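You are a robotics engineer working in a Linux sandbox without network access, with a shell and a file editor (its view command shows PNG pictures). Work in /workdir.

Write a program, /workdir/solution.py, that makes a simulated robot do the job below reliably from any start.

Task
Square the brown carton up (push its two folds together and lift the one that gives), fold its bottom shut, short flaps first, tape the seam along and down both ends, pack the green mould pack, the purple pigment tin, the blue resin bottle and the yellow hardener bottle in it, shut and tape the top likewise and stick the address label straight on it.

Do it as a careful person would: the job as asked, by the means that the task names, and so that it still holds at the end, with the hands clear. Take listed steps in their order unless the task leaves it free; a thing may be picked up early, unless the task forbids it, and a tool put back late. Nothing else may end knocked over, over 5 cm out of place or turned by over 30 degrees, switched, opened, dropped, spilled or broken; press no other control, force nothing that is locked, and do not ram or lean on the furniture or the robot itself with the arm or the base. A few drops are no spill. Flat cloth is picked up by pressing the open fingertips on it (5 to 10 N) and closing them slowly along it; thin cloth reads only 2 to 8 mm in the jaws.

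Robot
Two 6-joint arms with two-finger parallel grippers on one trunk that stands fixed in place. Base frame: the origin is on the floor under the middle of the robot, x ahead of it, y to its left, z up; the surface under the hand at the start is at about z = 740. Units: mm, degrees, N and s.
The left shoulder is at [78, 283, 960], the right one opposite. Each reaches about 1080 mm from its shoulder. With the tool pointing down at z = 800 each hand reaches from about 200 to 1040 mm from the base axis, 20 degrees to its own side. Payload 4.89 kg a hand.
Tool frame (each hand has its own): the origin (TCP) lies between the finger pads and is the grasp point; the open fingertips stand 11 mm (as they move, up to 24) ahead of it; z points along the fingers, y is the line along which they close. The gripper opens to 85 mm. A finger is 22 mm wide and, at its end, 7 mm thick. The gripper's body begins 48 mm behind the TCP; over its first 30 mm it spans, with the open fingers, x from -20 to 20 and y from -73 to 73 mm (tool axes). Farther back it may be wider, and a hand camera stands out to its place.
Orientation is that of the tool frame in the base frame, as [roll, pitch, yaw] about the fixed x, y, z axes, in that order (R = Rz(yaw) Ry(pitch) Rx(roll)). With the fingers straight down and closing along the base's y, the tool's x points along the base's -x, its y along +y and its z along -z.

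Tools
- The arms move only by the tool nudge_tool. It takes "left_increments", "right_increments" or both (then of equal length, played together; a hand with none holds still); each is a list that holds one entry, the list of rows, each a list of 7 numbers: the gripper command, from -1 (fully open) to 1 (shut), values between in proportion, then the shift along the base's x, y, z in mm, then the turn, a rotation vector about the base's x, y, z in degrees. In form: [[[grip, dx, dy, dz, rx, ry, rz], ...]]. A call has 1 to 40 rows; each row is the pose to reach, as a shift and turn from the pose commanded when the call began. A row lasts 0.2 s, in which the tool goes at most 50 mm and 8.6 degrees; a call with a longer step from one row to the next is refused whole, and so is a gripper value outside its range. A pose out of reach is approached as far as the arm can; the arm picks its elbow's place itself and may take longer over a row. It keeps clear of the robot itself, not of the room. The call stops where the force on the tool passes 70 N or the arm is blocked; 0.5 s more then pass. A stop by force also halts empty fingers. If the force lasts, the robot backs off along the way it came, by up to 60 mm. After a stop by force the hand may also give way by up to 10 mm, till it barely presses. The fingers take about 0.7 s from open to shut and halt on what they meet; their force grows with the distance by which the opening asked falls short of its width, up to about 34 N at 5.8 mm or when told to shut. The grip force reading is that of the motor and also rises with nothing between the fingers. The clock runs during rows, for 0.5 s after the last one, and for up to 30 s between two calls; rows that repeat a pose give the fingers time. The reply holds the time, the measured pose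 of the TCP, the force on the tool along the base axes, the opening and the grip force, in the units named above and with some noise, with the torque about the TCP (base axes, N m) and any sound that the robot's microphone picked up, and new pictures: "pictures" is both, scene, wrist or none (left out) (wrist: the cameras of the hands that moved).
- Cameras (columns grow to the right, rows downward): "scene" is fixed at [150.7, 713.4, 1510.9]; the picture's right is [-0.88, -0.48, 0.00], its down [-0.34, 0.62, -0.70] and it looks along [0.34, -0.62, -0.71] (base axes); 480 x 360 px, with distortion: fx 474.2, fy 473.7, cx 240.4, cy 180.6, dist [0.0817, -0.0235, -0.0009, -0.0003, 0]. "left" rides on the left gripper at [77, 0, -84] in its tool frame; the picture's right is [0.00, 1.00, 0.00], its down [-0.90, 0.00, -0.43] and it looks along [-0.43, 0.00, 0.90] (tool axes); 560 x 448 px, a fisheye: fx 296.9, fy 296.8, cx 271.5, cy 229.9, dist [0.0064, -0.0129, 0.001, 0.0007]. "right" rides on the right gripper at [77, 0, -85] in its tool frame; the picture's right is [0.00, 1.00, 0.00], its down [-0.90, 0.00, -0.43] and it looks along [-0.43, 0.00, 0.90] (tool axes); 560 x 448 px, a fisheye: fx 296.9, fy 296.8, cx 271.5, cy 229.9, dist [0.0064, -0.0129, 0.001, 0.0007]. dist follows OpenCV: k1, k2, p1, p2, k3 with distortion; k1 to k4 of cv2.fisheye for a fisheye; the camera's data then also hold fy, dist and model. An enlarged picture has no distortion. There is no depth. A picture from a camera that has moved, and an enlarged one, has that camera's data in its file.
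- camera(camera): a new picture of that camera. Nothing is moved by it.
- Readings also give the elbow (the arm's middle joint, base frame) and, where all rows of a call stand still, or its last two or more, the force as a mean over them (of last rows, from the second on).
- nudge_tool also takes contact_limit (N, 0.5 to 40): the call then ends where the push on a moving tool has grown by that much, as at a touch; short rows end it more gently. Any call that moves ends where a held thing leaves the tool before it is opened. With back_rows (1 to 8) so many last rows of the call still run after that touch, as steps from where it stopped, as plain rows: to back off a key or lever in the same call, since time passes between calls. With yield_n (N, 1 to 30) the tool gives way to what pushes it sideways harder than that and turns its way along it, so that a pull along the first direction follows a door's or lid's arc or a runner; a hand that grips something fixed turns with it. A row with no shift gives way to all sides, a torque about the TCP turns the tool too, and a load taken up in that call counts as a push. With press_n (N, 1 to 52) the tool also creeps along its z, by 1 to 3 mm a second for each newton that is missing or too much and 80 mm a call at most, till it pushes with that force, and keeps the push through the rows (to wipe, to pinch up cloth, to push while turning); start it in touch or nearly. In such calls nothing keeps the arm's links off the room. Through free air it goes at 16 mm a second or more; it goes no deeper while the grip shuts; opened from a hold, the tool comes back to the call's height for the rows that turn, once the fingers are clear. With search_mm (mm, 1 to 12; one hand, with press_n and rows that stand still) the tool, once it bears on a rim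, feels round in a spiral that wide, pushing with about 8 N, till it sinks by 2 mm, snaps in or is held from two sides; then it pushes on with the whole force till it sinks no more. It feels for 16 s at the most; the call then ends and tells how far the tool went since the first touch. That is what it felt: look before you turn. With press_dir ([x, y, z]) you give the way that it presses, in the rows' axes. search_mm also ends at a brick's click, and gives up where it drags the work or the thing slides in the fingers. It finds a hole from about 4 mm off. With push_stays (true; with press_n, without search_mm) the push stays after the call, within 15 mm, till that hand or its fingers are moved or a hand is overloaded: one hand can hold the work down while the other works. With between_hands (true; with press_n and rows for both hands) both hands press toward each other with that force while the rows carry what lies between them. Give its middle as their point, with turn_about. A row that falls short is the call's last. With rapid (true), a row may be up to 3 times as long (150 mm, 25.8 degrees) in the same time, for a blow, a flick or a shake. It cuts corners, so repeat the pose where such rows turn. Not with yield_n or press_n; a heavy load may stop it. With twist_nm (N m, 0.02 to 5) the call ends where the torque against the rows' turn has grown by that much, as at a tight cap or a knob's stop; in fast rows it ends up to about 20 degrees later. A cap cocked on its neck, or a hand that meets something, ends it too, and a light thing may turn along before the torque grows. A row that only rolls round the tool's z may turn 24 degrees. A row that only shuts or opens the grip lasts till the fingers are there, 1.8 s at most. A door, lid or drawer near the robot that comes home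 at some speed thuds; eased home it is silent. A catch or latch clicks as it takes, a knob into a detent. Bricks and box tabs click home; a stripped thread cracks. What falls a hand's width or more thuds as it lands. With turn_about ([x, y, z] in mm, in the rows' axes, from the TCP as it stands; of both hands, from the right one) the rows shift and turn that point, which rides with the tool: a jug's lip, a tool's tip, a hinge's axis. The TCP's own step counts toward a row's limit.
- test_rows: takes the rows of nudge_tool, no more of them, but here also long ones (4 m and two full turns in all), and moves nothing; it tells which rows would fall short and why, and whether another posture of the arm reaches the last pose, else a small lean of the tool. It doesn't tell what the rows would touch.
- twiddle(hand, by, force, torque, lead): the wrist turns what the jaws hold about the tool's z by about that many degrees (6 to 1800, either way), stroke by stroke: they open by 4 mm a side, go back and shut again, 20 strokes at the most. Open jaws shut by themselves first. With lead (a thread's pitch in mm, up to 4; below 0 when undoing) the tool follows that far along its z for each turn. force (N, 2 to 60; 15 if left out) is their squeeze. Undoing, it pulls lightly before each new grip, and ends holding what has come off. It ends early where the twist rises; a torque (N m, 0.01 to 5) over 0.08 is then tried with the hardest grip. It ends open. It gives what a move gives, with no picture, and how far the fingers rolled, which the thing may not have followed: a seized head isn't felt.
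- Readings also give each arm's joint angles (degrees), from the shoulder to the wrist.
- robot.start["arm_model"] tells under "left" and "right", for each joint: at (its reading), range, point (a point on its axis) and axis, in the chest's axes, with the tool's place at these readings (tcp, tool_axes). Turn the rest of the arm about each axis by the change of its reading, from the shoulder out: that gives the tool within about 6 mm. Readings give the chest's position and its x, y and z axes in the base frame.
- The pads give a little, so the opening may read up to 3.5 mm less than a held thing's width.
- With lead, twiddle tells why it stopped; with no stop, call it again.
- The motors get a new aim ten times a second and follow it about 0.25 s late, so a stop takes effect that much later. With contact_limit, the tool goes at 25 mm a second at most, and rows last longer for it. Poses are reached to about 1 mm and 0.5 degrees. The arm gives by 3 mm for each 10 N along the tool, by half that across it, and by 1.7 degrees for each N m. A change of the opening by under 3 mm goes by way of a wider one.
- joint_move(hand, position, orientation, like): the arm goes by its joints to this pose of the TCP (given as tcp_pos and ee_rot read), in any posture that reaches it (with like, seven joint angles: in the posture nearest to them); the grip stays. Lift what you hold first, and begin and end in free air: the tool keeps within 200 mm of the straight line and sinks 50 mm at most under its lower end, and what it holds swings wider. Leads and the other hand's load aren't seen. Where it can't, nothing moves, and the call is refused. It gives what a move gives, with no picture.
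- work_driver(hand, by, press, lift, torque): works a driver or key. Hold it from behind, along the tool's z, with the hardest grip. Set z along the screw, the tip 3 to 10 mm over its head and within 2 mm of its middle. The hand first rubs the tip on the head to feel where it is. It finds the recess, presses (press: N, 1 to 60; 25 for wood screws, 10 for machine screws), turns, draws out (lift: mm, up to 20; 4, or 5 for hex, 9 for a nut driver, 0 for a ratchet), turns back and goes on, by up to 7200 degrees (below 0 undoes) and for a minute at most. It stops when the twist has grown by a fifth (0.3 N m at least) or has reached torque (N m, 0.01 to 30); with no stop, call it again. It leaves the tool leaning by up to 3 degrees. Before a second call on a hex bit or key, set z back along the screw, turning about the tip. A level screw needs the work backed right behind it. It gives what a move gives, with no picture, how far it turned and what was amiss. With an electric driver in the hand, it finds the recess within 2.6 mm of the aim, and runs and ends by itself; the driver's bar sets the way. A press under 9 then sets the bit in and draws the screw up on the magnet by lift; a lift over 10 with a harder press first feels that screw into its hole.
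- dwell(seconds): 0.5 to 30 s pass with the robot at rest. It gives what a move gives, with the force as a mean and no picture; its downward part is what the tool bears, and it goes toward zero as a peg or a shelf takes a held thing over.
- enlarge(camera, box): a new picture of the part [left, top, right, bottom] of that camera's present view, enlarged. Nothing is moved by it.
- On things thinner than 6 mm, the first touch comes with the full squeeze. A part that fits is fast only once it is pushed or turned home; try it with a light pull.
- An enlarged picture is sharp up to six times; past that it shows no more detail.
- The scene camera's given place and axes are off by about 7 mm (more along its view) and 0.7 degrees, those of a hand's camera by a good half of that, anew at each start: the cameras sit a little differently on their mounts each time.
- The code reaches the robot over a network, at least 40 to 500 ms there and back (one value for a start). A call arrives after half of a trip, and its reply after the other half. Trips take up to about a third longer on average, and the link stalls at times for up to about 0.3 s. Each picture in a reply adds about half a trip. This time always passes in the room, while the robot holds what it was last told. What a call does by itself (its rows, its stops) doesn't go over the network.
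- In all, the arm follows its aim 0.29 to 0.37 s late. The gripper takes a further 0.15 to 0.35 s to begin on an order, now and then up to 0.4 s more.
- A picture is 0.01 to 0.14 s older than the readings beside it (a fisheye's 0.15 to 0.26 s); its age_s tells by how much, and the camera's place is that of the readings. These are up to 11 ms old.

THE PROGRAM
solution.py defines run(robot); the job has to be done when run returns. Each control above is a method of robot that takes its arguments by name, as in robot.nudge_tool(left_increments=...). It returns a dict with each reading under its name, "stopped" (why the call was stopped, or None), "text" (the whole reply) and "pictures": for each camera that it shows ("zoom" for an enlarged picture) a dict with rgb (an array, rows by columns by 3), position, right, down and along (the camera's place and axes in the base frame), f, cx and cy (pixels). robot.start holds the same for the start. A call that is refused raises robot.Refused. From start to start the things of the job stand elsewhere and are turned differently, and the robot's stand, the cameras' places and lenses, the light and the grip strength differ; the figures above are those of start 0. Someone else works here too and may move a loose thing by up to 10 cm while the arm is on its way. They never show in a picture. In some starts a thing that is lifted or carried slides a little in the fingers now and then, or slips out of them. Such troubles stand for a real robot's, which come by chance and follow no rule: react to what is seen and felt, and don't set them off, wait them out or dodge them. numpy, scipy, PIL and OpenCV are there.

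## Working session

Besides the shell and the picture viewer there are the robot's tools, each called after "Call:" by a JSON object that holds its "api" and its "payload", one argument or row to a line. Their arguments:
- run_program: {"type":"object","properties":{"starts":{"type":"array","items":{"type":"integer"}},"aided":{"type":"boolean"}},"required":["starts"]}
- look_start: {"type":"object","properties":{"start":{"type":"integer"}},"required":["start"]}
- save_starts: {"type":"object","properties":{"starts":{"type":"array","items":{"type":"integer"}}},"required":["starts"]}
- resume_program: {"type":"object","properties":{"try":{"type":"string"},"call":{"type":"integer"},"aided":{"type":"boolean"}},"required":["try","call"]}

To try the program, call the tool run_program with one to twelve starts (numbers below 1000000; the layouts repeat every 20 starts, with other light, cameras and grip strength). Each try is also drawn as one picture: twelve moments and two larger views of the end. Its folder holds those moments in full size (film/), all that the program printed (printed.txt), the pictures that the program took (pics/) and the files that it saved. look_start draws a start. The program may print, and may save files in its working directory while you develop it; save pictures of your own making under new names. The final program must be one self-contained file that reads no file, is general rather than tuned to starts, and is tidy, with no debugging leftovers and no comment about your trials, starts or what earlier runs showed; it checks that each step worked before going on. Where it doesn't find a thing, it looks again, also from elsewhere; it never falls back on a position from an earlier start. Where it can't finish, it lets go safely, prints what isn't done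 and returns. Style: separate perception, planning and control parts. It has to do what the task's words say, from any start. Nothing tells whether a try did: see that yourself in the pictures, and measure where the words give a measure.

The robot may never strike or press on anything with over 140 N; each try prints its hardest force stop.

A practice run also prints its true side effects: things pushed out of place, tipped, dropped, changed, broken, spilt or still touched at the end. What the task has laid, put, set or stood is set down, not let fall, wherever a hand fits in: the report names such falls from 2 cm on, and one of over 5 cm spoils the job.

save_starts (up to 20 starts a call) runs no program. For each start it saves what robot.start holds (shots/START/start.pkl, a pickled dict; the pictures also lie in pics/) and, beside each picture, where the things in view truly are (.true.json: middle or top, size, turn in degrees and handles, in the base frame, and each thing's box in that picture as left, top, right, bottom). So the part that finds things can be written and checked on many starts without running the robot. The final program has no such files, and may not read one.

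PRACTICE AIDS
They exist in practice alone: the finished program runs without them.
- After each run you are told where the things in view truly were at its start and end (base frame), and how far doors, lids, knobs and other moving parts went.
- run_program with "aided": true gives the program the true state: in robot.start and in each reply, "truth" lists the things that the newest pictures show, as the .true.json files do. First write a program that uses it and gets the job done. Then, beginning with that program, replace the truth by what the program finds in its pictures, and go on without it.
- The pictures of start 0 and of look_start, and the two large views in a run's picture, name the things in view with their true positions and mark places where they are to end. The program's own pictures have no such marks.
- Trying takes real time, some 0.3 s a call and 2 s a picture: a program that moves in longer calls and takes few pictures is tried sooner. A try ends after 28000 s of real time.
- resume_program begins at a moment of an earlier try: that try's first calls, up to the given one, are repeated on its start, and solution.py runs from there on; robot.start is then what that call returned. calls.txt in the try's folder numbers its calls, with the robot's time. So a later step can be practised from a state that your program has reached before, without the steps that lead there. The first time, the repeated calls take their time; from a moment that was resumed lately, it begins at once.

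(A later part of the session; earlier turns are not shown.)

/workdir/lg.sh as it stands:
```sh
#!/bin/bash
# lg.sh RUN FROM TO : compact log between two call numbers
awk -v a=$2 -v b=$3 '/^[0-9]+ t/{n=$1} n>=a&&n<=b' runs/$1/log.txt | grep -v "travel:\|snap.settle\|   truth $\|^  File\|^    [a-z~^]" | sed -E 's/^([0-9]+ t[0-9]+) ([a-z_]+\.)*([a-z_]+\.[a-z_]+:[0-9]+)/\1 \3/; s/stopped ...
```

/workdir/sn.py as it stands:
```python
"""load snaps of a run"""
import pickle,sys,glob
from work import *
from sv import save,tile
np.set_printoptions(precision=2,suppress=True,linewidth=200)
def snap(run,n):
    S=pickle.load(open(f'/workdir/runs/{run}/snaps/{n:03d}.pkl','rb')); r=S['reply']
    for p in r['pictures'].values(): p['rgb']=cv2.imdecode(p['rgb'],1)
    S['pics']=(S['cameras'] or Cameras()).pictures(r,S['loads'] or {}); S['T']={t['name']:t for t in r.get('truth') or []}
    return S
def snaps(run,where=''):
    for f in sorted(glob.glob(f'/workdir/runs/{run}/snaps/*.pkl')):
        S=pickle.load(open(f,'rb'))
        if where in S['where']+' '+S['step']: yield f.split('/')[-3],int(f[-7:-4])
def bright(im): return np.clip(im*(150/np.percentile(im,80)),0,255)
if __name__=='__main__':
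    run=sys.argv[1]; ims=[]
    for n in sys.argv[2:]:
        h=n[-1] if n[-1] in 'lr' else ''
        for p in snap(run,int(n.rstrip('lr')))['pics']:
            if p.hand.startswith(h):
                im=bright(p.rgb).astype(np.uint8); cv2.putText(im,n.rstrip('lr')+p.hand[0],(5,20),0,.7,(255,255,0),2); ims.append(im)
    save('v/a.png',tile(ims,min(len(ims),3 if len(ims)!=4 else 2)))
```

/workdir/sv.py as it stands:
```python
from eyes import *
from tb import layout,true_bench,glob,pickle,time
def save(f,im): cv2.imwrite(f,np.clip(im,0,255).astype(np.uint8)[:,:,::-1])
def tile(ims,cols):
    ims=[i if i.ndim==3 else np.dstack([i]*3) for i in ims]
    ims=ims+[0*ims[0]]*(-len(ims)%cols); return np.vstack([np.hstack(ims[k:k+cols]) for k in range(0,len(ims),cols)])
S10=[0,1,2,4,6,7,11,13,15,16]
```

Call:
{"api": "run_program", "payload": {
  "starts": [20,21,24,26,27,31,33,35],
  "aided": true
}}

```text
start 20: the simulator could not run this start; take another

start 21: the simulator could not run this start; take another

start 24: the simulator could not run this start; take another

start 26: the simulator could not run this start; take another

start 27: the simulator could not run this start; take another

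start 31: the program ran to its end; ended at 633 s after 180 calls; force stops 0; side effects: none; picture: runs/047_start31/film.png
truly, at the start (base frame, mm): brown carton middle [679.0, 92.0, 742.0], turned -82.0 degrees; green mould pack middle [701.0, -196.0, 761.0], turned -93.0 degrees; brown carton inside top [635.0, 86.0, 808.0], turned -82.0 degrees; purple pigment tin middle [490.0, -50.0, 756.0], turned 116.0 degrees; blue resin bottle middle [796.0, -151.0, 780.0], turned 6.0 degrees; yellow hardener bottle middle [842.0, 118.0, 775.0], turned -129.0 degrees; address label middle [904.0, 32.0, 815.0], turned -67.0 degrees; red tape gun middle [476.0, 239.0, 769.0], turned 49.0 degrees; brown carton right bottom flap middle [623.0, -78.0, 744.0], turned to -0.0 degrees (shut 90.0, open 0.0); brown carton back bottom flap middle [614.0, -48.0, 750.0], turned to 0.0 degrees (shut 90.0, open 0.0); brown carton left bottom flap middle [595.0, 111.0, 748.0], turned to 0.0 degrees (shut 90.0, open 0.0); brown carton right wall middle [702.0, -66.0, 744.0], turned to 2.0 degrees (shut 90.0, open 0.0); brown carton back wall middle [697.0, -36.0, 750.0], turned to 178.0 degrees (shut 90.0, open 0.0); carton leaflet middle [824.0, 345.0, 873.0], turned -45.0 degrees; brown carton left wall middle [675.0, 122.0, 748.0], turned to 2.0 degrees (shut 90.0, open 0.0); brown carton front bottom flap middle [596.0, 80.0, 742.0], turned to 0.0 degrees (shut 90.0, open 0.0)
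truly, at the end (base frame, mm): brown carton middle [566.0, 91.0, 856.0], turned -178.0 degrees; green mould pack middle [880.0, -55.0, 761.0], turned 177.0 degrees; brown carton inside top [568.0, 25.0, 901.0], turned -178.0 degrees; purple pigment tin middle [671.0, -229.0, 756.0], turned 116.0 degrees; blue resin bottle middle [795.0, -209.0, 780.0], turned 6.0 degrees; yellow hardener bottle middle [842.0, 118.0, 775.0], turned -129.0 degrees; address label middle [904.0, 32.0, 815.0], turned -67.0 degrees; brown carton back bottom flap middle [562.0, -9.0, 907.0], turned to 90.4 degrees (shut 90.0, open 0.0); brown carton front bottom flap middle [567.0, 58.0, 907.0], turned to 90.4 degrees (shut 90.0, open 0.0); brown carton right bottom flap middle [501.0, 21.0, 901.0], turned to 94.0 degrees (shut 90.0, open 0.0); brown carton left bottom flap middle [628.0, 28.0, 902.0], turned to 92.2 degrees (shut 90.0, open 0.0); brown carton back wall middle [563.0, -42.0, 856.0], turned to 93.0 degrees (shut 90.0, open 0.0); brown carton right wall middle [468.0, 21.0, 856.0], turned to 87.0 degrees (shut 90.0, open 0.0); brown carton left wall middle [661.0, 28.0, 856.0], turned to 87.0 degrees (shut 90.0, open 0.0); brown carton back top flap middle [563.0, -42.0, 773.0], turned to 0.9 degrees (shut 90.0, open 0.0); brown carton front top flap middle [566.0, 91.0, 773.0], turned to 0.2 degrees (shut 90.0, open 0.0)
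truly, parts that move: brown carton right bottom flap turns from 90 (shut) to 0 (open) degrees: -0 at the start, -0 to 155.7 on the way, 94 at the end; brown carton back bottom flap turns from 90 (shut) to 0 (open) degrees: 0 at the start, 0 to 90.5 on the way, 90.4 at the end; brown carton left bottom flap turns from 90 (shut) to 0 (open) degrees: 0 at the start, 0 to 152.8 on the way, 92.2 at the end; brown carton right wall turns from 90 (shut) to 0 (open) degrees: 2 at the start, 2 to 134.6 on the way, 87 at the end; brown carton back wall turns from 90 (shut) to 0 (open) degrees: 178 at the start, 45.4 to 178 on the way, 93 at the end; brown carton left wall turns from 90 (shut) to 0 (open) degrees: 2 at the start, 2 to 134.6 on the way, 87 at the end; brown carton front bottom flap turns from 90 (shut) to 0 (open) degrees: 0 at the start, -2.2 to 90.4 on the way, 90.4 at the end; light switch rocker turns from -7 (shut) to 7 (open) degrees: 7 at the start, 7 to 7 on the way, 7 at the end
FAILED tape its bottom Failed('no picture shows the tape on the carton')
clock 626.2 calls 178

start 33: the simulator could not run this start; take another

start 35: the program ran to its end; ended at 579 s after 170 calls; force stops 0; side effects: none; picture: runs/047_start35/film.png
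truly, at the start (base frame, mm): brown carton middle [531.0, 115.0, 742.0], turned -62.0 degrees; green mould pack middle [482.0, -159.0, 761.0], turned -86.0 degrees; brown carton inside top [491.0, 94.0, 808.0], turned -62.0 degrees; purple pigment tin middle [347.0, -49.0, 756.0], turned 129.0 degrees; blue resin bottle middle [735.0, -64.0, 780.0], turned 78.0 degrees; yellow hardener bottle middle [319.0, -136.0, 775.0], turned -179.0 degrees; address label middle [567.0, -153.0, 815.0], turned -95.0 degrees; upper cottage storey middle [535.0, -258.0, 767.0], turned -110.0 degrees; lower cottage storey middle [457.0, -303.0, 763.0], turned -75.0 degrees; red cottage roof middle [632.0, -288.0, 771.0], turned -90.0 degrees; label feeder middle [647.0, -160.0, 808.0], turned -95.0 degrees; red turret top middle [382.0, -243.0, 754.0], turned -90.0 degrees; battery tea light middle [372.0, -323.0, 757.0], turned -90.0 degrees; fir tree middle [377.0, -406.0, 773.0], turned -90.0 degrees; garden base middle [532.0, -488.0, 753.0], turned -90.0 degrees; red tape gun middle [544.0, 325.0, 769.0], turned 1.0 degrees
truly, at the end (base frame, mm): brown carton middle [560.0, 135.0, 856.0], turned -178.0 degrees; green mould pack middle [482.0, -159.0, 761.0], turned -86.0 degrees; brown carton inside top [562.0, 69.0, 901.0], turned -178.0 degrees; purple pigment tin middle [347.0, -49.0, 756.0], turned 129.0 degrees; blue resin bottle middle [735.0, -64.0, 780.0], turned 78.0 degrees; yellow hardener bottle middle [319.0, -136.0, 775.0], turned -179.0 degrees; address label middle [567.0, -153.0, 815.0], turned -95.0 degrees; brown carton back bottom flap middle [556.0, 28.0, 927.0], turned to 53.2 degrees (shut 90.0, open 0.0); brown carton front bottom flap middle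 [560.0, 109.0, 927.0], turned to 53.2 degrees (shut 90.0, open 0.0); brown carton right bottom flap middle [494.0, 65.0, 897.0], turned to 101.0 degrees (shut 90.0, open 0.0); brown carton back wall middle [557.0, 2.0, 856.0], turned to 93.0 degrees (shut 90.0, open 0.0); brown carton left bottom flap middle [622.0, 72.0, 904.0], turned to 89.1 degrees (shut 90.0, open 0.0); brown carton right wall middle [462.0, 65.0, 856.0], turned to 87.0 degrees (shut 90.0, open 0.0); brown carton front top flap middle [560.0, 135.0, 773.0], turned to -0.3 degrees (shut 90.0, open 0.0); brown carton back top flap middle [557.0, 2.0, 773.0], turned to 1.4 degrees (shut 90.0, open 0.0); brown carton right top flap middle [462.0, 66.0, 777.0], turned to 0.0 degrees (shut 90.0, open 0.0)
truly, parts that move: brown carton left wall turns from 90 (shut) to 0 (open) degrees: 2 at the start, 2 to 134.9 on the way, 87 at the end; brown carton left bottom flap turns from 90 (shut) to 0 (open) degrees: 0 at the start, 0 to 144 on the way, 89.1 at the end; brown carton left top flap turns from 90 (shut) to 0 (open) degrees: 0 at the start, 0 to 0 on the way, 0 at the end; light switch rocker turns from -7 (shut) to 7 (open) degrees: 7 at the start, 7 to 7 on the way, 7 at the end; brown carton front top flap turns from 90 (shut) to 0 (open) degrees: 0 at the start, -3.7 to 0.6 on the way, -0.3 at the end; brown carton back top flap turns from 90 (shut) to 0 (open) degrees: 0 at the start, 0 to 1.4 on the way, 1.4 at the end; brown carton back bottom flap turns from 90 (shut) to 0 (open) degrees: 0 at the start, -1.6 to 90.4 on the way, 53.2 at the end; brown carton back wall turns from 90 (shut) to 0 (open) degrees: 178 at the start, 45.1 to 178 on the way, 93 at the end
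FAILED tape its bottom Failed('no picture shows the tape on the carton')
clock 572.5 calls 168
```

```bash
cd /workdir; ls runs | grep 047; ls runs/047_start20 runs/047_start21 2>/dev/null | head; free -m; df -h /workdir | tail -1; ./lg.sh 047_start35 105 170 190
```

```text
047_start20
047_start21
047_start24
047_start26
047_start27
047_start31
047_start33
047_start35
runs/047_start20:
log.txt
pics
printed.txt
snaps
solution.py

runs/047_start21:
log.txt
pics
               total        used        free      shared  buff/cache   available
Mem:            3984         357        3516          13         331        3627
Swap:              0           0           0
/dev/vda        252G  3.9G   78G   5% /
105 t379 tape.lay_strip:684 r[696 76 1040]e[0.6 -2.2 0.8] F[-0.2 0. -4.4] o21.8 
106 t382 bear.roll:165 r[674 77 1042]e[1.4 -0.8 1.3] F[4.6 -0.3 -3.9] o21.8 
107 t385 bear.roll:165 r[675 78 1053]e[2.1 -0.1 -0.2] F[4.3 -0.2 -4.8] o21.8 
108 t388 bear.roll:165 r[675 78 1066]e[2.5 -0.5 1.1] F[4.3 -0.3 -4.5] o21.8 
109 t390 bear.roll:165 r[674 78 1079]e[1.9 -0.1 1.7] F[4.8 -0.2 -4.5] o21.8 
110 t394 lay_strip.roll:652 r[671 79 1106]e[1.1 0.4 0.6] F[4.1 -0.4 -3.8] o21.8 
111 t397 bear.roll:165 r[663 79 1107]e[1.9 -0. 2.9] F[7.5 0.3 0.4] o22.4 
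112 t399 bear.roll:165 r[663 78 1107]e[1.7 -0.5 4.1] F[7.5 0.8 1.2] o22.4 
113 t401 bear.roll:165 r[663 78 1106]e[2.2 -0.3 4.6] F[7.8 0.4 5.2] o22.4 
114 t405 bear.roll:165 r[630 78 1110]e[1.6 -0.5 4.1] F[7.9 0.2 5.3] o24.3 
115 t408 bear.roll:165 r[598 77 1112]e[3.3 -1.5 3.5] F[8.2 0.7 1.6] o26.1 
116 t412 bear.roll:165 r[560 78 1114]e[-0.5 0.5 5.8] F[1.4 -0.3 8.8] o26.1 
117 t414 lay_strip.shift:654 l[463 76 954] F[0.4 0.2 1.9] o47.4 STOP 2l held thing l
118 t416 lay_strip.shift:654 l[463 72 984]e[0.8 -1.7 -1.7] F[0.3 -0.1 0.2] o44.0 
119 t419 tape.lay_strip.travel.<genexpr>:127 l[479 328 1100]e[-0.7 -1.8 -0.2] F[0.3 0. 0.5] o44.0 
120 t422 bear.roll:165 r[523 79 1114]e[-0.8 0.9 6.6] F[0.6 -0.2 2.1] o21.9 
121 t425 bear.roll:165 r[523 79 1114]e[-0.8 0.9 7.2] F[0.8 -0.3 2.6] o21.9 
122 t429 bear.roll:165 r[486 78 1111]e[-1. 0.2 7.2] F[0.5 0. 0.1] o21.9 
123 t432 bear.roll:165 r[448 78 1104]e[-1.1 0.6 7.6] F[0.5 -0.3 0.6] o21.9 
124 t436 bear.roll:165 r[411 78 1093]e[0. 1. 7.8] F[0.1 -0.2 3.1] o21.9 
125 t440 bear.roll:165 r[370 77 1079]e[-1. 0.6 7.3] F[0.4 -0.3 2.2] o21.9 
126 t444 bear.roll:165 r[333 78 1063]e[-0.8 1.5 7.1] F[0.4 0. 0.6] o21.9 
127 t448 bear.roll:165 r[299 76 1044]e[-0.4 0.2 6.6] F[0.2 -0.1 0.9] o21.9 
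128 t451 tape.lay_strip.travel.<genexpr>:127 l[578 76 984]e[-2.5 1.2 0.6] F[0. -0.7 -0.3] o44.0 
129 t453 lay_strip.settle:658 l[578 76 984]e[-2.5 1.2 0.5] F[-0.1 0. 0. ] o44.0 
130 t456 lay_strip.hold_down:659 l[581 75 934]e[0.4 -0.3 -1. ] F[-2.9 -0.2 3.8] o44.6 
131 t458 lay_strip.hold_down:659 l[581 75 930]e[0.6 -0. 3.5] F[-2. 0.5 11.3] o45.0 
132 t463 lay_strip.roll:660 r[258 77 1021]e[-5.9 1.6 11.8] F[-13. 0.4 14.5] o23.6 
133 t466 bear.roll:165 r[267 77 1025]e[-6.8 0.8 12.1] F[-17. 0.9 13.8] o23.6 
134 t468 bear.roll:165 r[261 77 1022]e[-2.5 1.3 9.8] F[-3.2 0.3 5.5] o23.6 
135 t471 bear.roll:165 r[262 76 1023]e[-3. 0.6 10.6] F[-7.5 0.3 7.7] o23.6 
136 t473 bear.roll:165 r[261 77 1023]e[-1.6 1.1 10. ] F[-3.6 0.1 5.3] o23.6 
137 t476 bear.roll:165 r[260 77 1014]e[-3.8 1.4 10.9] F[-7.8 1. 10.9] o24.4 
138 t478 bear.roll:165 r[257 77 1007]e[-4.7 1.5 12.8] F[-9.9 1.1 12.5] o25.3 
139 t481 bear.roll:165 r[256 78 1006]e[-1.7 2.6 11.3] F[-2. 1. 8.2] o25.3 
140 t483 bear.roll:165 r[254 78 999]e[-6.3 2.5 13.1] F[-15.3 1.3 14.2] o26.7 
141 t486 bear.roll:165 r[248 78 996]e[-3.3 2.1 10.4] F[-4.6 1.5 8.4] o27.2 
142 t488 bear.roll:165 r[246 77 989]e[-5.6 1.1 12.2] F[-12.5 1.9 12.7] o28.1 
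143 t491 bear.roll:165 r[245 77 988]e[-3.6 1.2 11.9] F[-5.9 2.3 9.8] o28.1 
144 t494 cut.roll:179 r[260 77 1007]e[-7.7 1. 13.3] F[-15.6 2.7 16.3] o29.1 
145 t497 cut.roll:179 r[276 78 1020]e[-8.3 1.8 14.5] F[-18.4 1.8 20.2] o30.1 
146 t500 cut.roll:179 r[292 78 1031]e[-9.5 2.1 15.9] F[-18.8 2.2 23.3] o31.2 
147 t504 cut.roll:179 r[307 77 1038]e[-9.7 1.4 16.1] F[-20.8 1.6 28. ] o32.2 
148 t507 cut.roll:179 r[323 78 1045]e[-9.8 1.7 18. ] F[-20.2 0.9 30.2] o33.3 
149 t511 cut.roll:179 r[288 78 1015]e[-0.2 1.8 7.4] F[-0. -0. -4.] o22.4 
150 t514 cut.roll:179 r[304 77 1025]e[-1.9 0.9 7.5] F[0.4 -0. -4.1] o22.4 
151 t517 cut.roll:179 r[322 77 1031]e[-0.4 1.2 7. ] F[0.5 0.1 -4. ] o22.4 
152 t520 cut.roll:179 r[338 77 1036]e[-0.3 0.6 7. ] F[-0. -0.2 -4.1] o22.4 
153 t524 tape.lay_strip:684 r[235 77 1080]e[-1.4 1.5 6.3] F[-0.4 -0.2 -4. ] o22.4 
154 t526 lay_strip.shift:664 l[582 76 992]e[1.5 1.2 -4. ] F[-0.5 0.1 0.1] o44.1 
155 t531 go_to.go_to.travel.<genexpr>:127 l[422 619 1099]e[2.2 -0.8 -1.3] F[0. 0. 0.] o44.1 r[491 308 947]e[-5. 0.8 8.4] F[1.3 -1.4 -4.4] o22.1 
 ** moved red tape gun [723.0, 80.0, 1047.0] -> [537.0, 327.0, 939.0] yaw 125.0 2.0 tilt 12
 truth C[560. 135. 856.] y-178 t90 babofl=53 frbofl=53 lebofl=89 lewa=87 ribofl=101 riwa=87
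 find_grip [-45.2 -18.5 -3.2] -20.0
157 t536 tape.return_gun:686 r[507 308 846]e[-2.8 0.6 9. ] F[-0.1 -1. -3.3] o22.1 
158 t540 tape.return_gun:686 r[495 308 778]e[-0.5 1.7 8.7] F[-0.2 -0.2 -1.2] o22.1 
159 t543 release.grip:89 r[496 308 777]e[-0.1 1.2 7.8] F[-0.2 -0.1 -0.2] o60.9 
160 t545 return_gun.shift:634 r[495 308 906]e[-1. 1.6 7.5] F[-0.8 -0.3 -0.6] o60.9 
161 t551 take_looks.go_to.travel.<genexpr>:127 l[656 89 1022]e[1.4 0.6 -0.9] F[-0.2 -1.1 -0.4] o85.3 r[386 62 1031]e[-1.1 1. 7.6] F[0.9 -0.4 -0.5] o85.1 
 truth C[560. 135. 856.] y-178 t90 babofl=53 bawa=93 frbofl=53 lebofl=89 lewa=87 ribofl=101 riwa=87
163 t557 take_looks.go_to.travel.<genexpr>:127 l[594 180 1093]e[-0.2 0.4 -1.3] F[-0.2 -0.3 0.5] o85.3 r[448 -29 1094]e[0.4 1.2 0.4] F[0.3 0.1 0.1] o85.1 
 truth C[560. 135. 856.] y-178 t90 babofl=53 bawa=93 frbofl=53 lebofl=89 lewa=87 ribofl=101 riwa=87
 place_carton [556. 69.2 856. ] yaw 0.8 score 0.34 upper [90. 90. 90. 90.]
 find carton got-true [-4.1 0.9] -1.2 | known-true [-39.3 6.4] -1.6 | got-known [35.2 -5.4] 0.5 0.8s
 find_tape [np.float64(0.4666666666666667), None, None]
165 t564 take_looks.go_to.travel.<genexpr>:127 l[447 177 1094]e[-0.8 -2. -0.2] F[0.4 0.1 0.1] o85.3 r[595 -32 1093]e[1.1 -1.5 -1.3] F[0. -0.5 0.2] o85.1 
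 truth C[560. 135. 856.] y-178 t90 babofl=53 batofl=1 bawa=93 frbofl=53 lebofl=89 lewa=87 ribofl=101 riwa=87
 place_carton [556. 70.2 856. ] yaw 0.8 score 0.34 upper [90. 90. 90. 90.]
 find carton got-true [-4.1 1.9] -1.2 | known-true [-4.1 0.9] -1.2 | got-known [0. 1.] 0.0 0.8s
 find_tape [np.float64(0.5333333333333333), None, None]
167 t571 take_looks.go_to.travel.<genexpr>:127 l[520 202 1092]e[-0.4 -0.8 -2.6] F[-0.7 0. -0.1] o85.3 r[520 -53 1094]e[-1.3 -0.3 0. ] F[0.2 0.6 0.3] o85.1 
 truth C[560. 135. 856.] y-178 t90 babofl=53 batofl=1 bawa=93 frbofl=53 lebofl=89 lewa=87 ribofl=101 riwa=87
 place_carton [557. 69.4 856. ] yaw 1.3 score 0.38 upper [90. 90. 90. 90.]
 find carton got-true [-3.1 1.2] -0.7 | known-true [-4.1 1.9] -1.2 | got-known [1. -0.8] 0.5 0.7s
 find_tape [np.float64(0.4888888888888889), None, None]
FAILED tape its bottom Failed('no picture shows the tape on the carton') Traceback (most recent call last):
 ~~~~^^
 ~~~~~~~~~~~~~~~~~~^^
 ~~~~~~~~~~~^^^^^^^^^^^^^^^^^^^^^^^^^^^^^^^^^^^^^^^^^^^^^^^^^^
base.Failed: no picture shows the tape on the carton

 truth C[560. 135. 856.] y-178 t90 babofl=53 batofl=1 bawa=93 frbofl=53 lebofl=89 lewa=87 ribofl=101 riwa=87
170 t579 let_go.rise:107 l[520 202 1092]e[-0.1 -0.3 -0.9] F[0.3 0.1 -0.2] o85.3 r[519 -54 1094]e[-0.5 -0.1 -0. ] F[0.2 -0.1 -0. ] o85.1 
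```

```bash
cd /workdir; for r in 20 21 24 26 27 33; do echo $r $(grep -c "" runs/047_start$r/log.txt) $(grep "^[0-9]* t" runs/047_start$r/log.txt | tail -1 | cut -c1-80) $(tail -c 200 runs/047_start$r/printed.txt); ls -l --time-style=full-iso runs/047_start$r/log.txt | cut -c30-; done; ./lg.sh 047_start35 78 105 190
```

```text
20 21 13 t27 prepare.survey.settle:205 l[ 522 318 1108]e[ 0.2 -0. -0.5] F[ 0.3 -0.
 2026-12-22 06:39:43.144398035 +0000 runs/047_start20/log.txt
21 21 13 t24 prepare.survey.settle:205 l[ 522 317 1110]e[ 0.1 -0.4 0.9] F[ 0.1 -0.
 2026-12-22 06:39:41.716398005 +0000 runs/047_start21/log.txt
24 21 13 t30 prepare.survey.settle:205 l[ 522 315 1109]e[ 0.6 -2.2 0.3] F[-0.1 0.1
 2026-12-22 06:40:35.760399160 +0000 runs/047_start24/log.txt
26 21 13 t25 prepare.survey.settle:205 l[ 522 318 1106]e[-0.3 0.1 -2.8] F[ 0. -0.1
 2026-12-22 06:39:44.680398068 +0000 runs/047_start26/log.txt
27 21 13 t26 prepare.survey.settle:205 l[ 521 318 1109]e[-0.9 0.2 -0. ] F[0.1 0.1 0.
 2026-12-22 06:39:43.456398042 +0000 runs/047_start27/log.txt
33 24 13 t29 prepare.survey.settle:205 l[ 522 317 1109]e[ 0.5 -0.4 0.1] F[ 0.1 -0.1
 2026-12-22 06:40:35.008399144 +0000 runs/047_start33/log.txt
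78 t283 take_looks.go_to.travel.<genexpr>:127 l[586 184 1095]e[-0.4 0.2 1. ] F[0.3 -0.4 -0.1] o84.6 r[442 -25 1095]e[1.2 0.4 1. ] F[-0.9 0. 0.4] o85.2 
 truth C[522. 148. 856.] y-179 t90 babofl=-2 batofl=1 bawa=92 lebofl=87 lewa=88 ribofl=101 riwa=88
 place_carton [519.9 79.3 856. ] yaw 1.0 score 0.39 upper [80. 0. 121. 0.]
 place_carton [520.2 79.3 856. ] yaw 1.0 score 0.41 upper [87. 0. 140. 0.]
80 t290 go_to.go_to.travel.<genexpr>:127 l[519 223 1042]e[-0.7 -1.1 1.7] F[-0.3 0. -0.9] o60.0 r[520 -66 1040]e[-0.5 -0.4 -0.6] F[0.3 -1.3 0. ] o60.3 
 truth C[522. 148. 856.] y-179 t90 babofl=-2 batofl=1 bawa=92 lebofl=87 lewa=88 riwa=88
 place_carton [519.9 79.6 856. ] yaw 0.5 score 0.46 upper [87. 0. 140. 0.]
 find carton got-true [-1. -1.7] -0.5 | known-true [-0.7 -2. ] -0.0 | got-known [-0.2 0.3] -0.5 0.7s
 approached carton margin 45
82 t296 shut.fold:599 l[522 183 970]e[0.8 -1.5 -0.2] F[-0.3 0.7 -1. ] o60.0 r[519 -26 972]e[-0.6 0.3 1.8] F[0. -0.1 -0.1] o60.3 
83 t300 shut.fold:599 l[522 127 961]e[0.5 2.5 0.3] F[-1.5 5.2 3.1] o60.0 r[519 34 961]e[0.2 -0. 0.6] F[0.9 -5.2 1.3] o60.3 
84 t303 shut.fold:599 l[523 114 934]e[1.2 1.2 3.9] F[-1.2 -2.4 9.8] o60.5 r[518 46 934]e[-0.1 0.8 3.4] F[-0.3 1.5 5.9] o60.7 
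85 t315 fold.wait:588 l[523 114 933] F[-0.8 -2.2 8.3] o60.5 r[519 47 933] F[-0.3 2.3 5.5] o60.7 
86 t318 shut.fold:599 l[522 141 972]e[0.8 0.1 -0. ] F[-0.3 -0.7 -0.1] o60.1 r[518 17 974]e[-0.6 -0.1 1.4] F[0.4 0. -1.2] o60.5 
87 t320 shut.fold:599 l[521 212 1072]e[0.9 1. -0. ] F[-0.7 0.1 -0.2] o60.1 r[518 -55 1073]e[-2.5 -2. 0.3] F[0.8 -0.7 -0.2] o60.5 
88 t323 take_looks.go_to.travel.<genexpr>:127 l[594 185 1092]e[0.5 0.8 -2.3] F[0.2 0.3 -0.8] o85.0 r[446 -26 1096]e[-1.1 -0.3 1.7] F[0.2 -0.3 0. ] o84.8 
 truth C[523. 141. 856.] y-179 t90 babofl=50 batofl=1 bawa=93 frbofl=48 lebofl=88 lewa=87 ribofl=101 riwa=87
 place_carton [521.1 75.3 856. ] yaw 0.4 score 0.48 upper [87. 50. 140. 47.]
 place_carton [520.8 74.6 856. ] yaw 0.4 score 0.49 upper [87. 48. 140. 49.]
===== 4 tape its bottom after call 89
90 t333 go_to.go_to.travel.<genexpr>:127 l[419 620 1101]e[-0.6 0.2 1.4] F[-0.7 0.4 -0.3] o85.0 r[494 308 897]e[-2. 0.9 -1.7] F[0. 0.7 0.2] o60.6 
 truth C[523. 141. 856.] y-179 t90 babofl=50 frbofl=48 lebofl=88 lewa=87 ribofl=101 riwa=87
 find gun got-true [-1.7 1.2] 0.3 | known-true [-0.5 0.8] 0.2 | got-known [-1.2 0.4] 0.1 0.2s
 approached gun margin 24
92 t338 tape.grasp:679 r[496 306 813]e[0.6 -0.4 -1.4] F[-0.5 -0.7 -0.6] o60.6 
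 truth C[523. 141. 856.] y-179 t90 frbofl=48 lebofl=88 lewa=87 ribofl=101 riwa=87
 find gun got-true [-1.5 1. ] 0.3 | known-true [-0.5 0.8] 0.2 | got-known [-1. 0.2] 0.2 0.2s
94 t343 tape.grasp:679 r[498 305 770]e[1.9 -1.5 0.7] F[-0.4 -0.3 0.4] o60.6 
95 t347 grasp.grip:379 r[498 305 770]e[1.8 -1.5 0.9] F[0.1 0.1 0.5] o21.8 
96 t352 tape.lift_gun:682 r[524 306 971]e[-2.2 -0.9 1.9] F[0. -0.3 -3.9] o21.8 
 ** moved red tape gun [544.0, 325.0, 769.0] -> [572.0, 325.0, 965.0] yaw 1.0 1.0 tilt 7
 truth C[523. 141. 856.] y-179 t90 babofl=50 bawa=93 frbofl=48 lebofl=88 lewa=87 ribofl=101
 find_grip [-46.7 -19.1 -2.8] -16.4
98 t360 go_to.go_to.travel.<genexpr>:127 l[464 78 1001]e[-0.6 3.4 0.2] F[-0.4 -0.1 0.4] o70.0 r[711 76 1100]e[1.1 -2.7 -0.5] F[0.2 -0.5 -4.4] o21.8 
 ** moved red tape gun [572.0, 325.0, 965.0] -> [723.0, 80.0, 1047.0] yaw 1.0 125.0 tilt 97
 truth C[523. 141. 856.] y-179 t90 babofl=50 bawa=93 frbofl=48 lebofl=88 lewa=87 ribofl=101 riwa=87
 place_carton [521.6 71.9 856. ] yaw 0.5 score 0.37 upper [87. 48. 140. 49.]
 find carton got-true [-0.3 -2.4] -0.5 | known-true [-1.1 0.4] -0.6 | got-known [0.8 -2.8] 0.2 0.6s
 approached carton margin 38
100 t367 lay_strip.hold_down:648 l[464 75 950]e[0.4 0.3 -0.9] F[-0.3 0.2 -0.3] o85.0 
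101 t370 lay_strip.hold_down:648 l[464 74 950]e[0.5 0.2 0.4] F[0.8 -0.7 0.9] o70.3 
102 t372 lay_strip.hold_down:648 l[462 75 944]e[0. 0.4 1. ] F[0.6 0.2 4.5] o55.2 
103 t374 lay_strip.hold_down:648 l[462 75 938]e[0.3 0.8 2.6] F[-0.7 1.3 6.5] o44.0 
104 t377 lay_strip.hold_down:648 l[463 75 932]e[0.5 0.7 5.4] F[-3.2 0.2 10.6] o43.6 
105 t379 tape.lay_strip:684 r[696 76 1040]e[0.6 -2.2 0.8] F[-0.2 0. -4.4] o21.8 
```

```bash
cd /workdir; ./lg.sh 046_start3 113 166 150 | grep -v "truth\|place_c\|find "; python3 sn.py 047_start35 97 99 156 162
```

```text
 ** moved red tape gun [503.0, 263.0, 769.0] -> [534.0, 264.0, 949.0] yaw 3.0 3.0 tilt 26
 find_grip [-54.3 -20. -5.1] -34.0
 ** moved red tape gun [534.0, 264.0, 949.0] -> [706.0, 20.0, 1050.0] yaw 3.0 -179.0 tilt 90
 approached carton margin 10
116 t347 lay_strip.hold_down:634 l[448 12 951]e[0.7 -0.2 0.5] F[-1.1 -0.5 0.3] o85.3 
117 t348 lay_strip.hold_down:634 l[446 11 950]e[0. -1.1 1. ] F[0. 0. 2.8] o70.0 
118 t350 lay_strip.hold_down:634 l[445 10 945]e[-0.6 -1.7 2.4] F[0.7 -0.3 4. ] o55.0 
119 t352 lay_strip.hold_down:634 l[445 11 938]e[-0.2 -0.9 2.7] F[-0.2 0.2 8.8] o38.4 
120 t353 lay_strip.hold_down:634 l[445 11 941] F[-1.3 0.9 6.6] o44.3 STOP 1l held thing l
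121 t355 lay_strip.hold_down:634 l[445 11 930]e[0.4 -1.1 3.7] F[-3.5 0.1 19.1] o46.6 
122 t357 press.shift:78 l[445 11 930]e[0.4 -0.7 2.1] F[-3.1 -0.3 14.5] o45.3 
123 t358 tape.lay_strip:670 r[677 26 1045]e[-0.8 3. -1.8] F[0.4 -0.4 -4.1] o22.1 
124 t360 bear.roll:147 r[657 26 1048]e[2.7 2.6 -1.1] F[3.4 0.3 -4.1] o22.1 
125 t363 bear.roll:147 r[655 25 1060]e[2.6 1.8 -1.2] F[4.2 -0.2 -4.1] o22.1 HEARD rip 
126 t365 bear.roll:147 r[655 24 1071]e[2.6 0.9 -1.7] F[4.2 -0.2 -4.4] o22.1 HEARD rip 
127 t367 bear.roll:147 r[654 24 1084]e[2.6 0.7 -1.1] F[4.7 -0.1 -4.3] o22.1 
128 t369 lay_strip.roll:638 r[651 24 1112]e[1.3 1.3 -1. ] F[0.9 -0.4 -3.5] o22.1 HEARD rip 
129 t371 bear.roll:147 r[644 24 1113]e[3.1 0.4 1.9] F[4.7 0.1 1.9] o22.1 HEARD rip 
130 t373 bear.roll:147 r[644 24 1113]e[2.8 0.3 2.7] F[5.7 0.1 4.5] o22.1 
131 t376 bear.roll:147 r[608 22 1117]e[0.7 0. 2.8] F[0.9 0.2 6.3] o22.1 HEARD rip 
132 t379 bear.roll:147 r[573 22 1119]e[0.6 0.4 1.8] F[0.7 -0.3 5.1] o22.1 HEARD rip 
133 t382 bear.roll:147 r[538 22 1119]e[-0.1 2.1 1.8] F[0.4 -0.4 2.8] o22.1 HEARD rip 
134 t383 lay_strip.shift:640 l[448 10 955] F[0.3 0.3 0. ] o44.4 STOP 2l held thing l
135 t384 lay_strip.shift:640 l[444 12 989]e[-0.6 0.1 1. ] F[0.8 0.5 0.1] o44.4 
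137 t390 bear.roll:147 r[501 22 1118]e[0.1 2.8 2.2] F[0.4 -0.1 -0.7] o22.1 HEARD rip 
138 t391 bear.roll:147 r[501 21 1118]e[0.1 1.8 3.4] F[-0.4 0.7 4.5] o22.1 
139 t394 bear.roll:147 r[464 20 1114]e[0.8 1.6 3.3] F[0.5 -0.3 2.4] o22.1 HEARD rip 
140 t398 bear.roll:147 r[424 18 1106]e[-0.3 0.7 3.5] F[0.6 -0.1 3.9] o22.1 HEARD rip 
141 t401 bear.roll:147 r[386 18 1096]e[0.7 2.5 3.5] F[0.7 -0. 4. ] o22.1 HEARD rip 
142 t404 bear.roll:147 r[344 16 1082]e[-0.5 1.2 3.2] F[0.6 -0. 3.5] o22.1 HEARD rip 
143 t407 bear.roll:147 r[308 15 1066]e[0.1 1.7 3.2] F[-0.2 0.1 2.2] o22.1 HEARD rip 
144 t410 bear.roll:147 r[274 14 1048]e[1.9 2.2 2.8] F[0.4 0. 2. ] o22.1 HEARD rip 
146 t415 lay_strip.settle:644 l[562 15 987]e[-1.1 -0.5 3.4] F[0.1 -0.1 0. ] o44.4 
147 t417 lay_strip.hold_down:645 l[562 14 934]e[-1.5 -1.5 -1.5] F[0.3 -0.2 0.7] o44.4 
148 t419 lay_strip.hold_down:645 l[562 14 930]e[-1.5 -1.4 3. ] F[-0.9 -0.2 10.3] o45.0 
149 t423 lay_strip.roll:646 r[236 14 1020]e[-0.7 3.1 1.7] F[0.4 -0.5 -4. ] o22.1 HEARD rip 
150 t425 bear.roll:147 r[245 15 1023]e[-2.1 3.2 1.3] F[-2.9 -0.1 -4.1] o22.1 HEARD rip 
151 t426 bear.roll:147 r[246 14 1023]e[-2.6 2.6 1.2] F[-6.8 0.1 -2. ] o22.1 
152 t428 bear.roll:147 r[246 15 1023]e[-1.1 3.1 1.2] F[-3.2 0.2 -4.4] o22.1 
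153 t430 bear.roll:147 r[247 14 1024]e[-1.8 2.9 1.8] F[-7.1 -0.4 -1.9] o22.1 
154 t431 bear.roll:147 r[246 14 1023]e[-0.9 3. 1.2] F[-2.3 0.4 -4.9] o22.1 
155 t433 bear.roll:147 r[247 14 1024]e[-2.8 2.4 1.8] F[-5.5 0.3 -2.3] o22.1 
156 t435 bear.roll:147 r[247 13 1015]e[-2.1 1.8 2.2] F[-5.6 -0.1 -2.4] o22.1 
157 t437 bear.roll:147 r[247 14 1007]e[-1.4 2.7 2.6] F[-6. -0.1 -2.5] o22.4 
158 t438 bear.roll:147 r[247 14 997]e[-1.1 2.4 2.1] F[-5.3 0. -2.1] o22.4 HEARD rip 
159 t440 bear.roll:147 r[247 14 988]e[-0.6 2.2 1.9] F[-5.4 -0. -2.2] o22.4 
160 t443 cut.roll:161 r[266 14 1006]e[-0.5 2.3 2.3] F[-2.1 0.4 -4.1] o22.4 
161 t445 cut.roll:161 r[282 15 1018]e[-1.9 2.5 1.7] F[-1.2 0.5 -4.6] o22.4 
162 t448 cut.roll:161 r[300 16 1028]e[-2. 3.2 1.9] F[-5. 0.4 -1.7] o22.4 HEARD snap 
163 t451 tape.lay_strip:670 r[236 13 1086]e[0.3 2.2 1.5] F[0.2 0. -4.5] o22.4 
164 t452 lay_strip.shift:650 l[564 16 995]e[0.2 0.7 -1.3] F[0.1 -0.2 -0.5] o44.6 
 ** moved red tape gun [706.0, 20.0, 1050.0] -> [508.0, 269.0, 922.0] yaw -179.0 3.0 tilt 26
 find_grip [-55.6 -18.6 -4.9] -32.8
```

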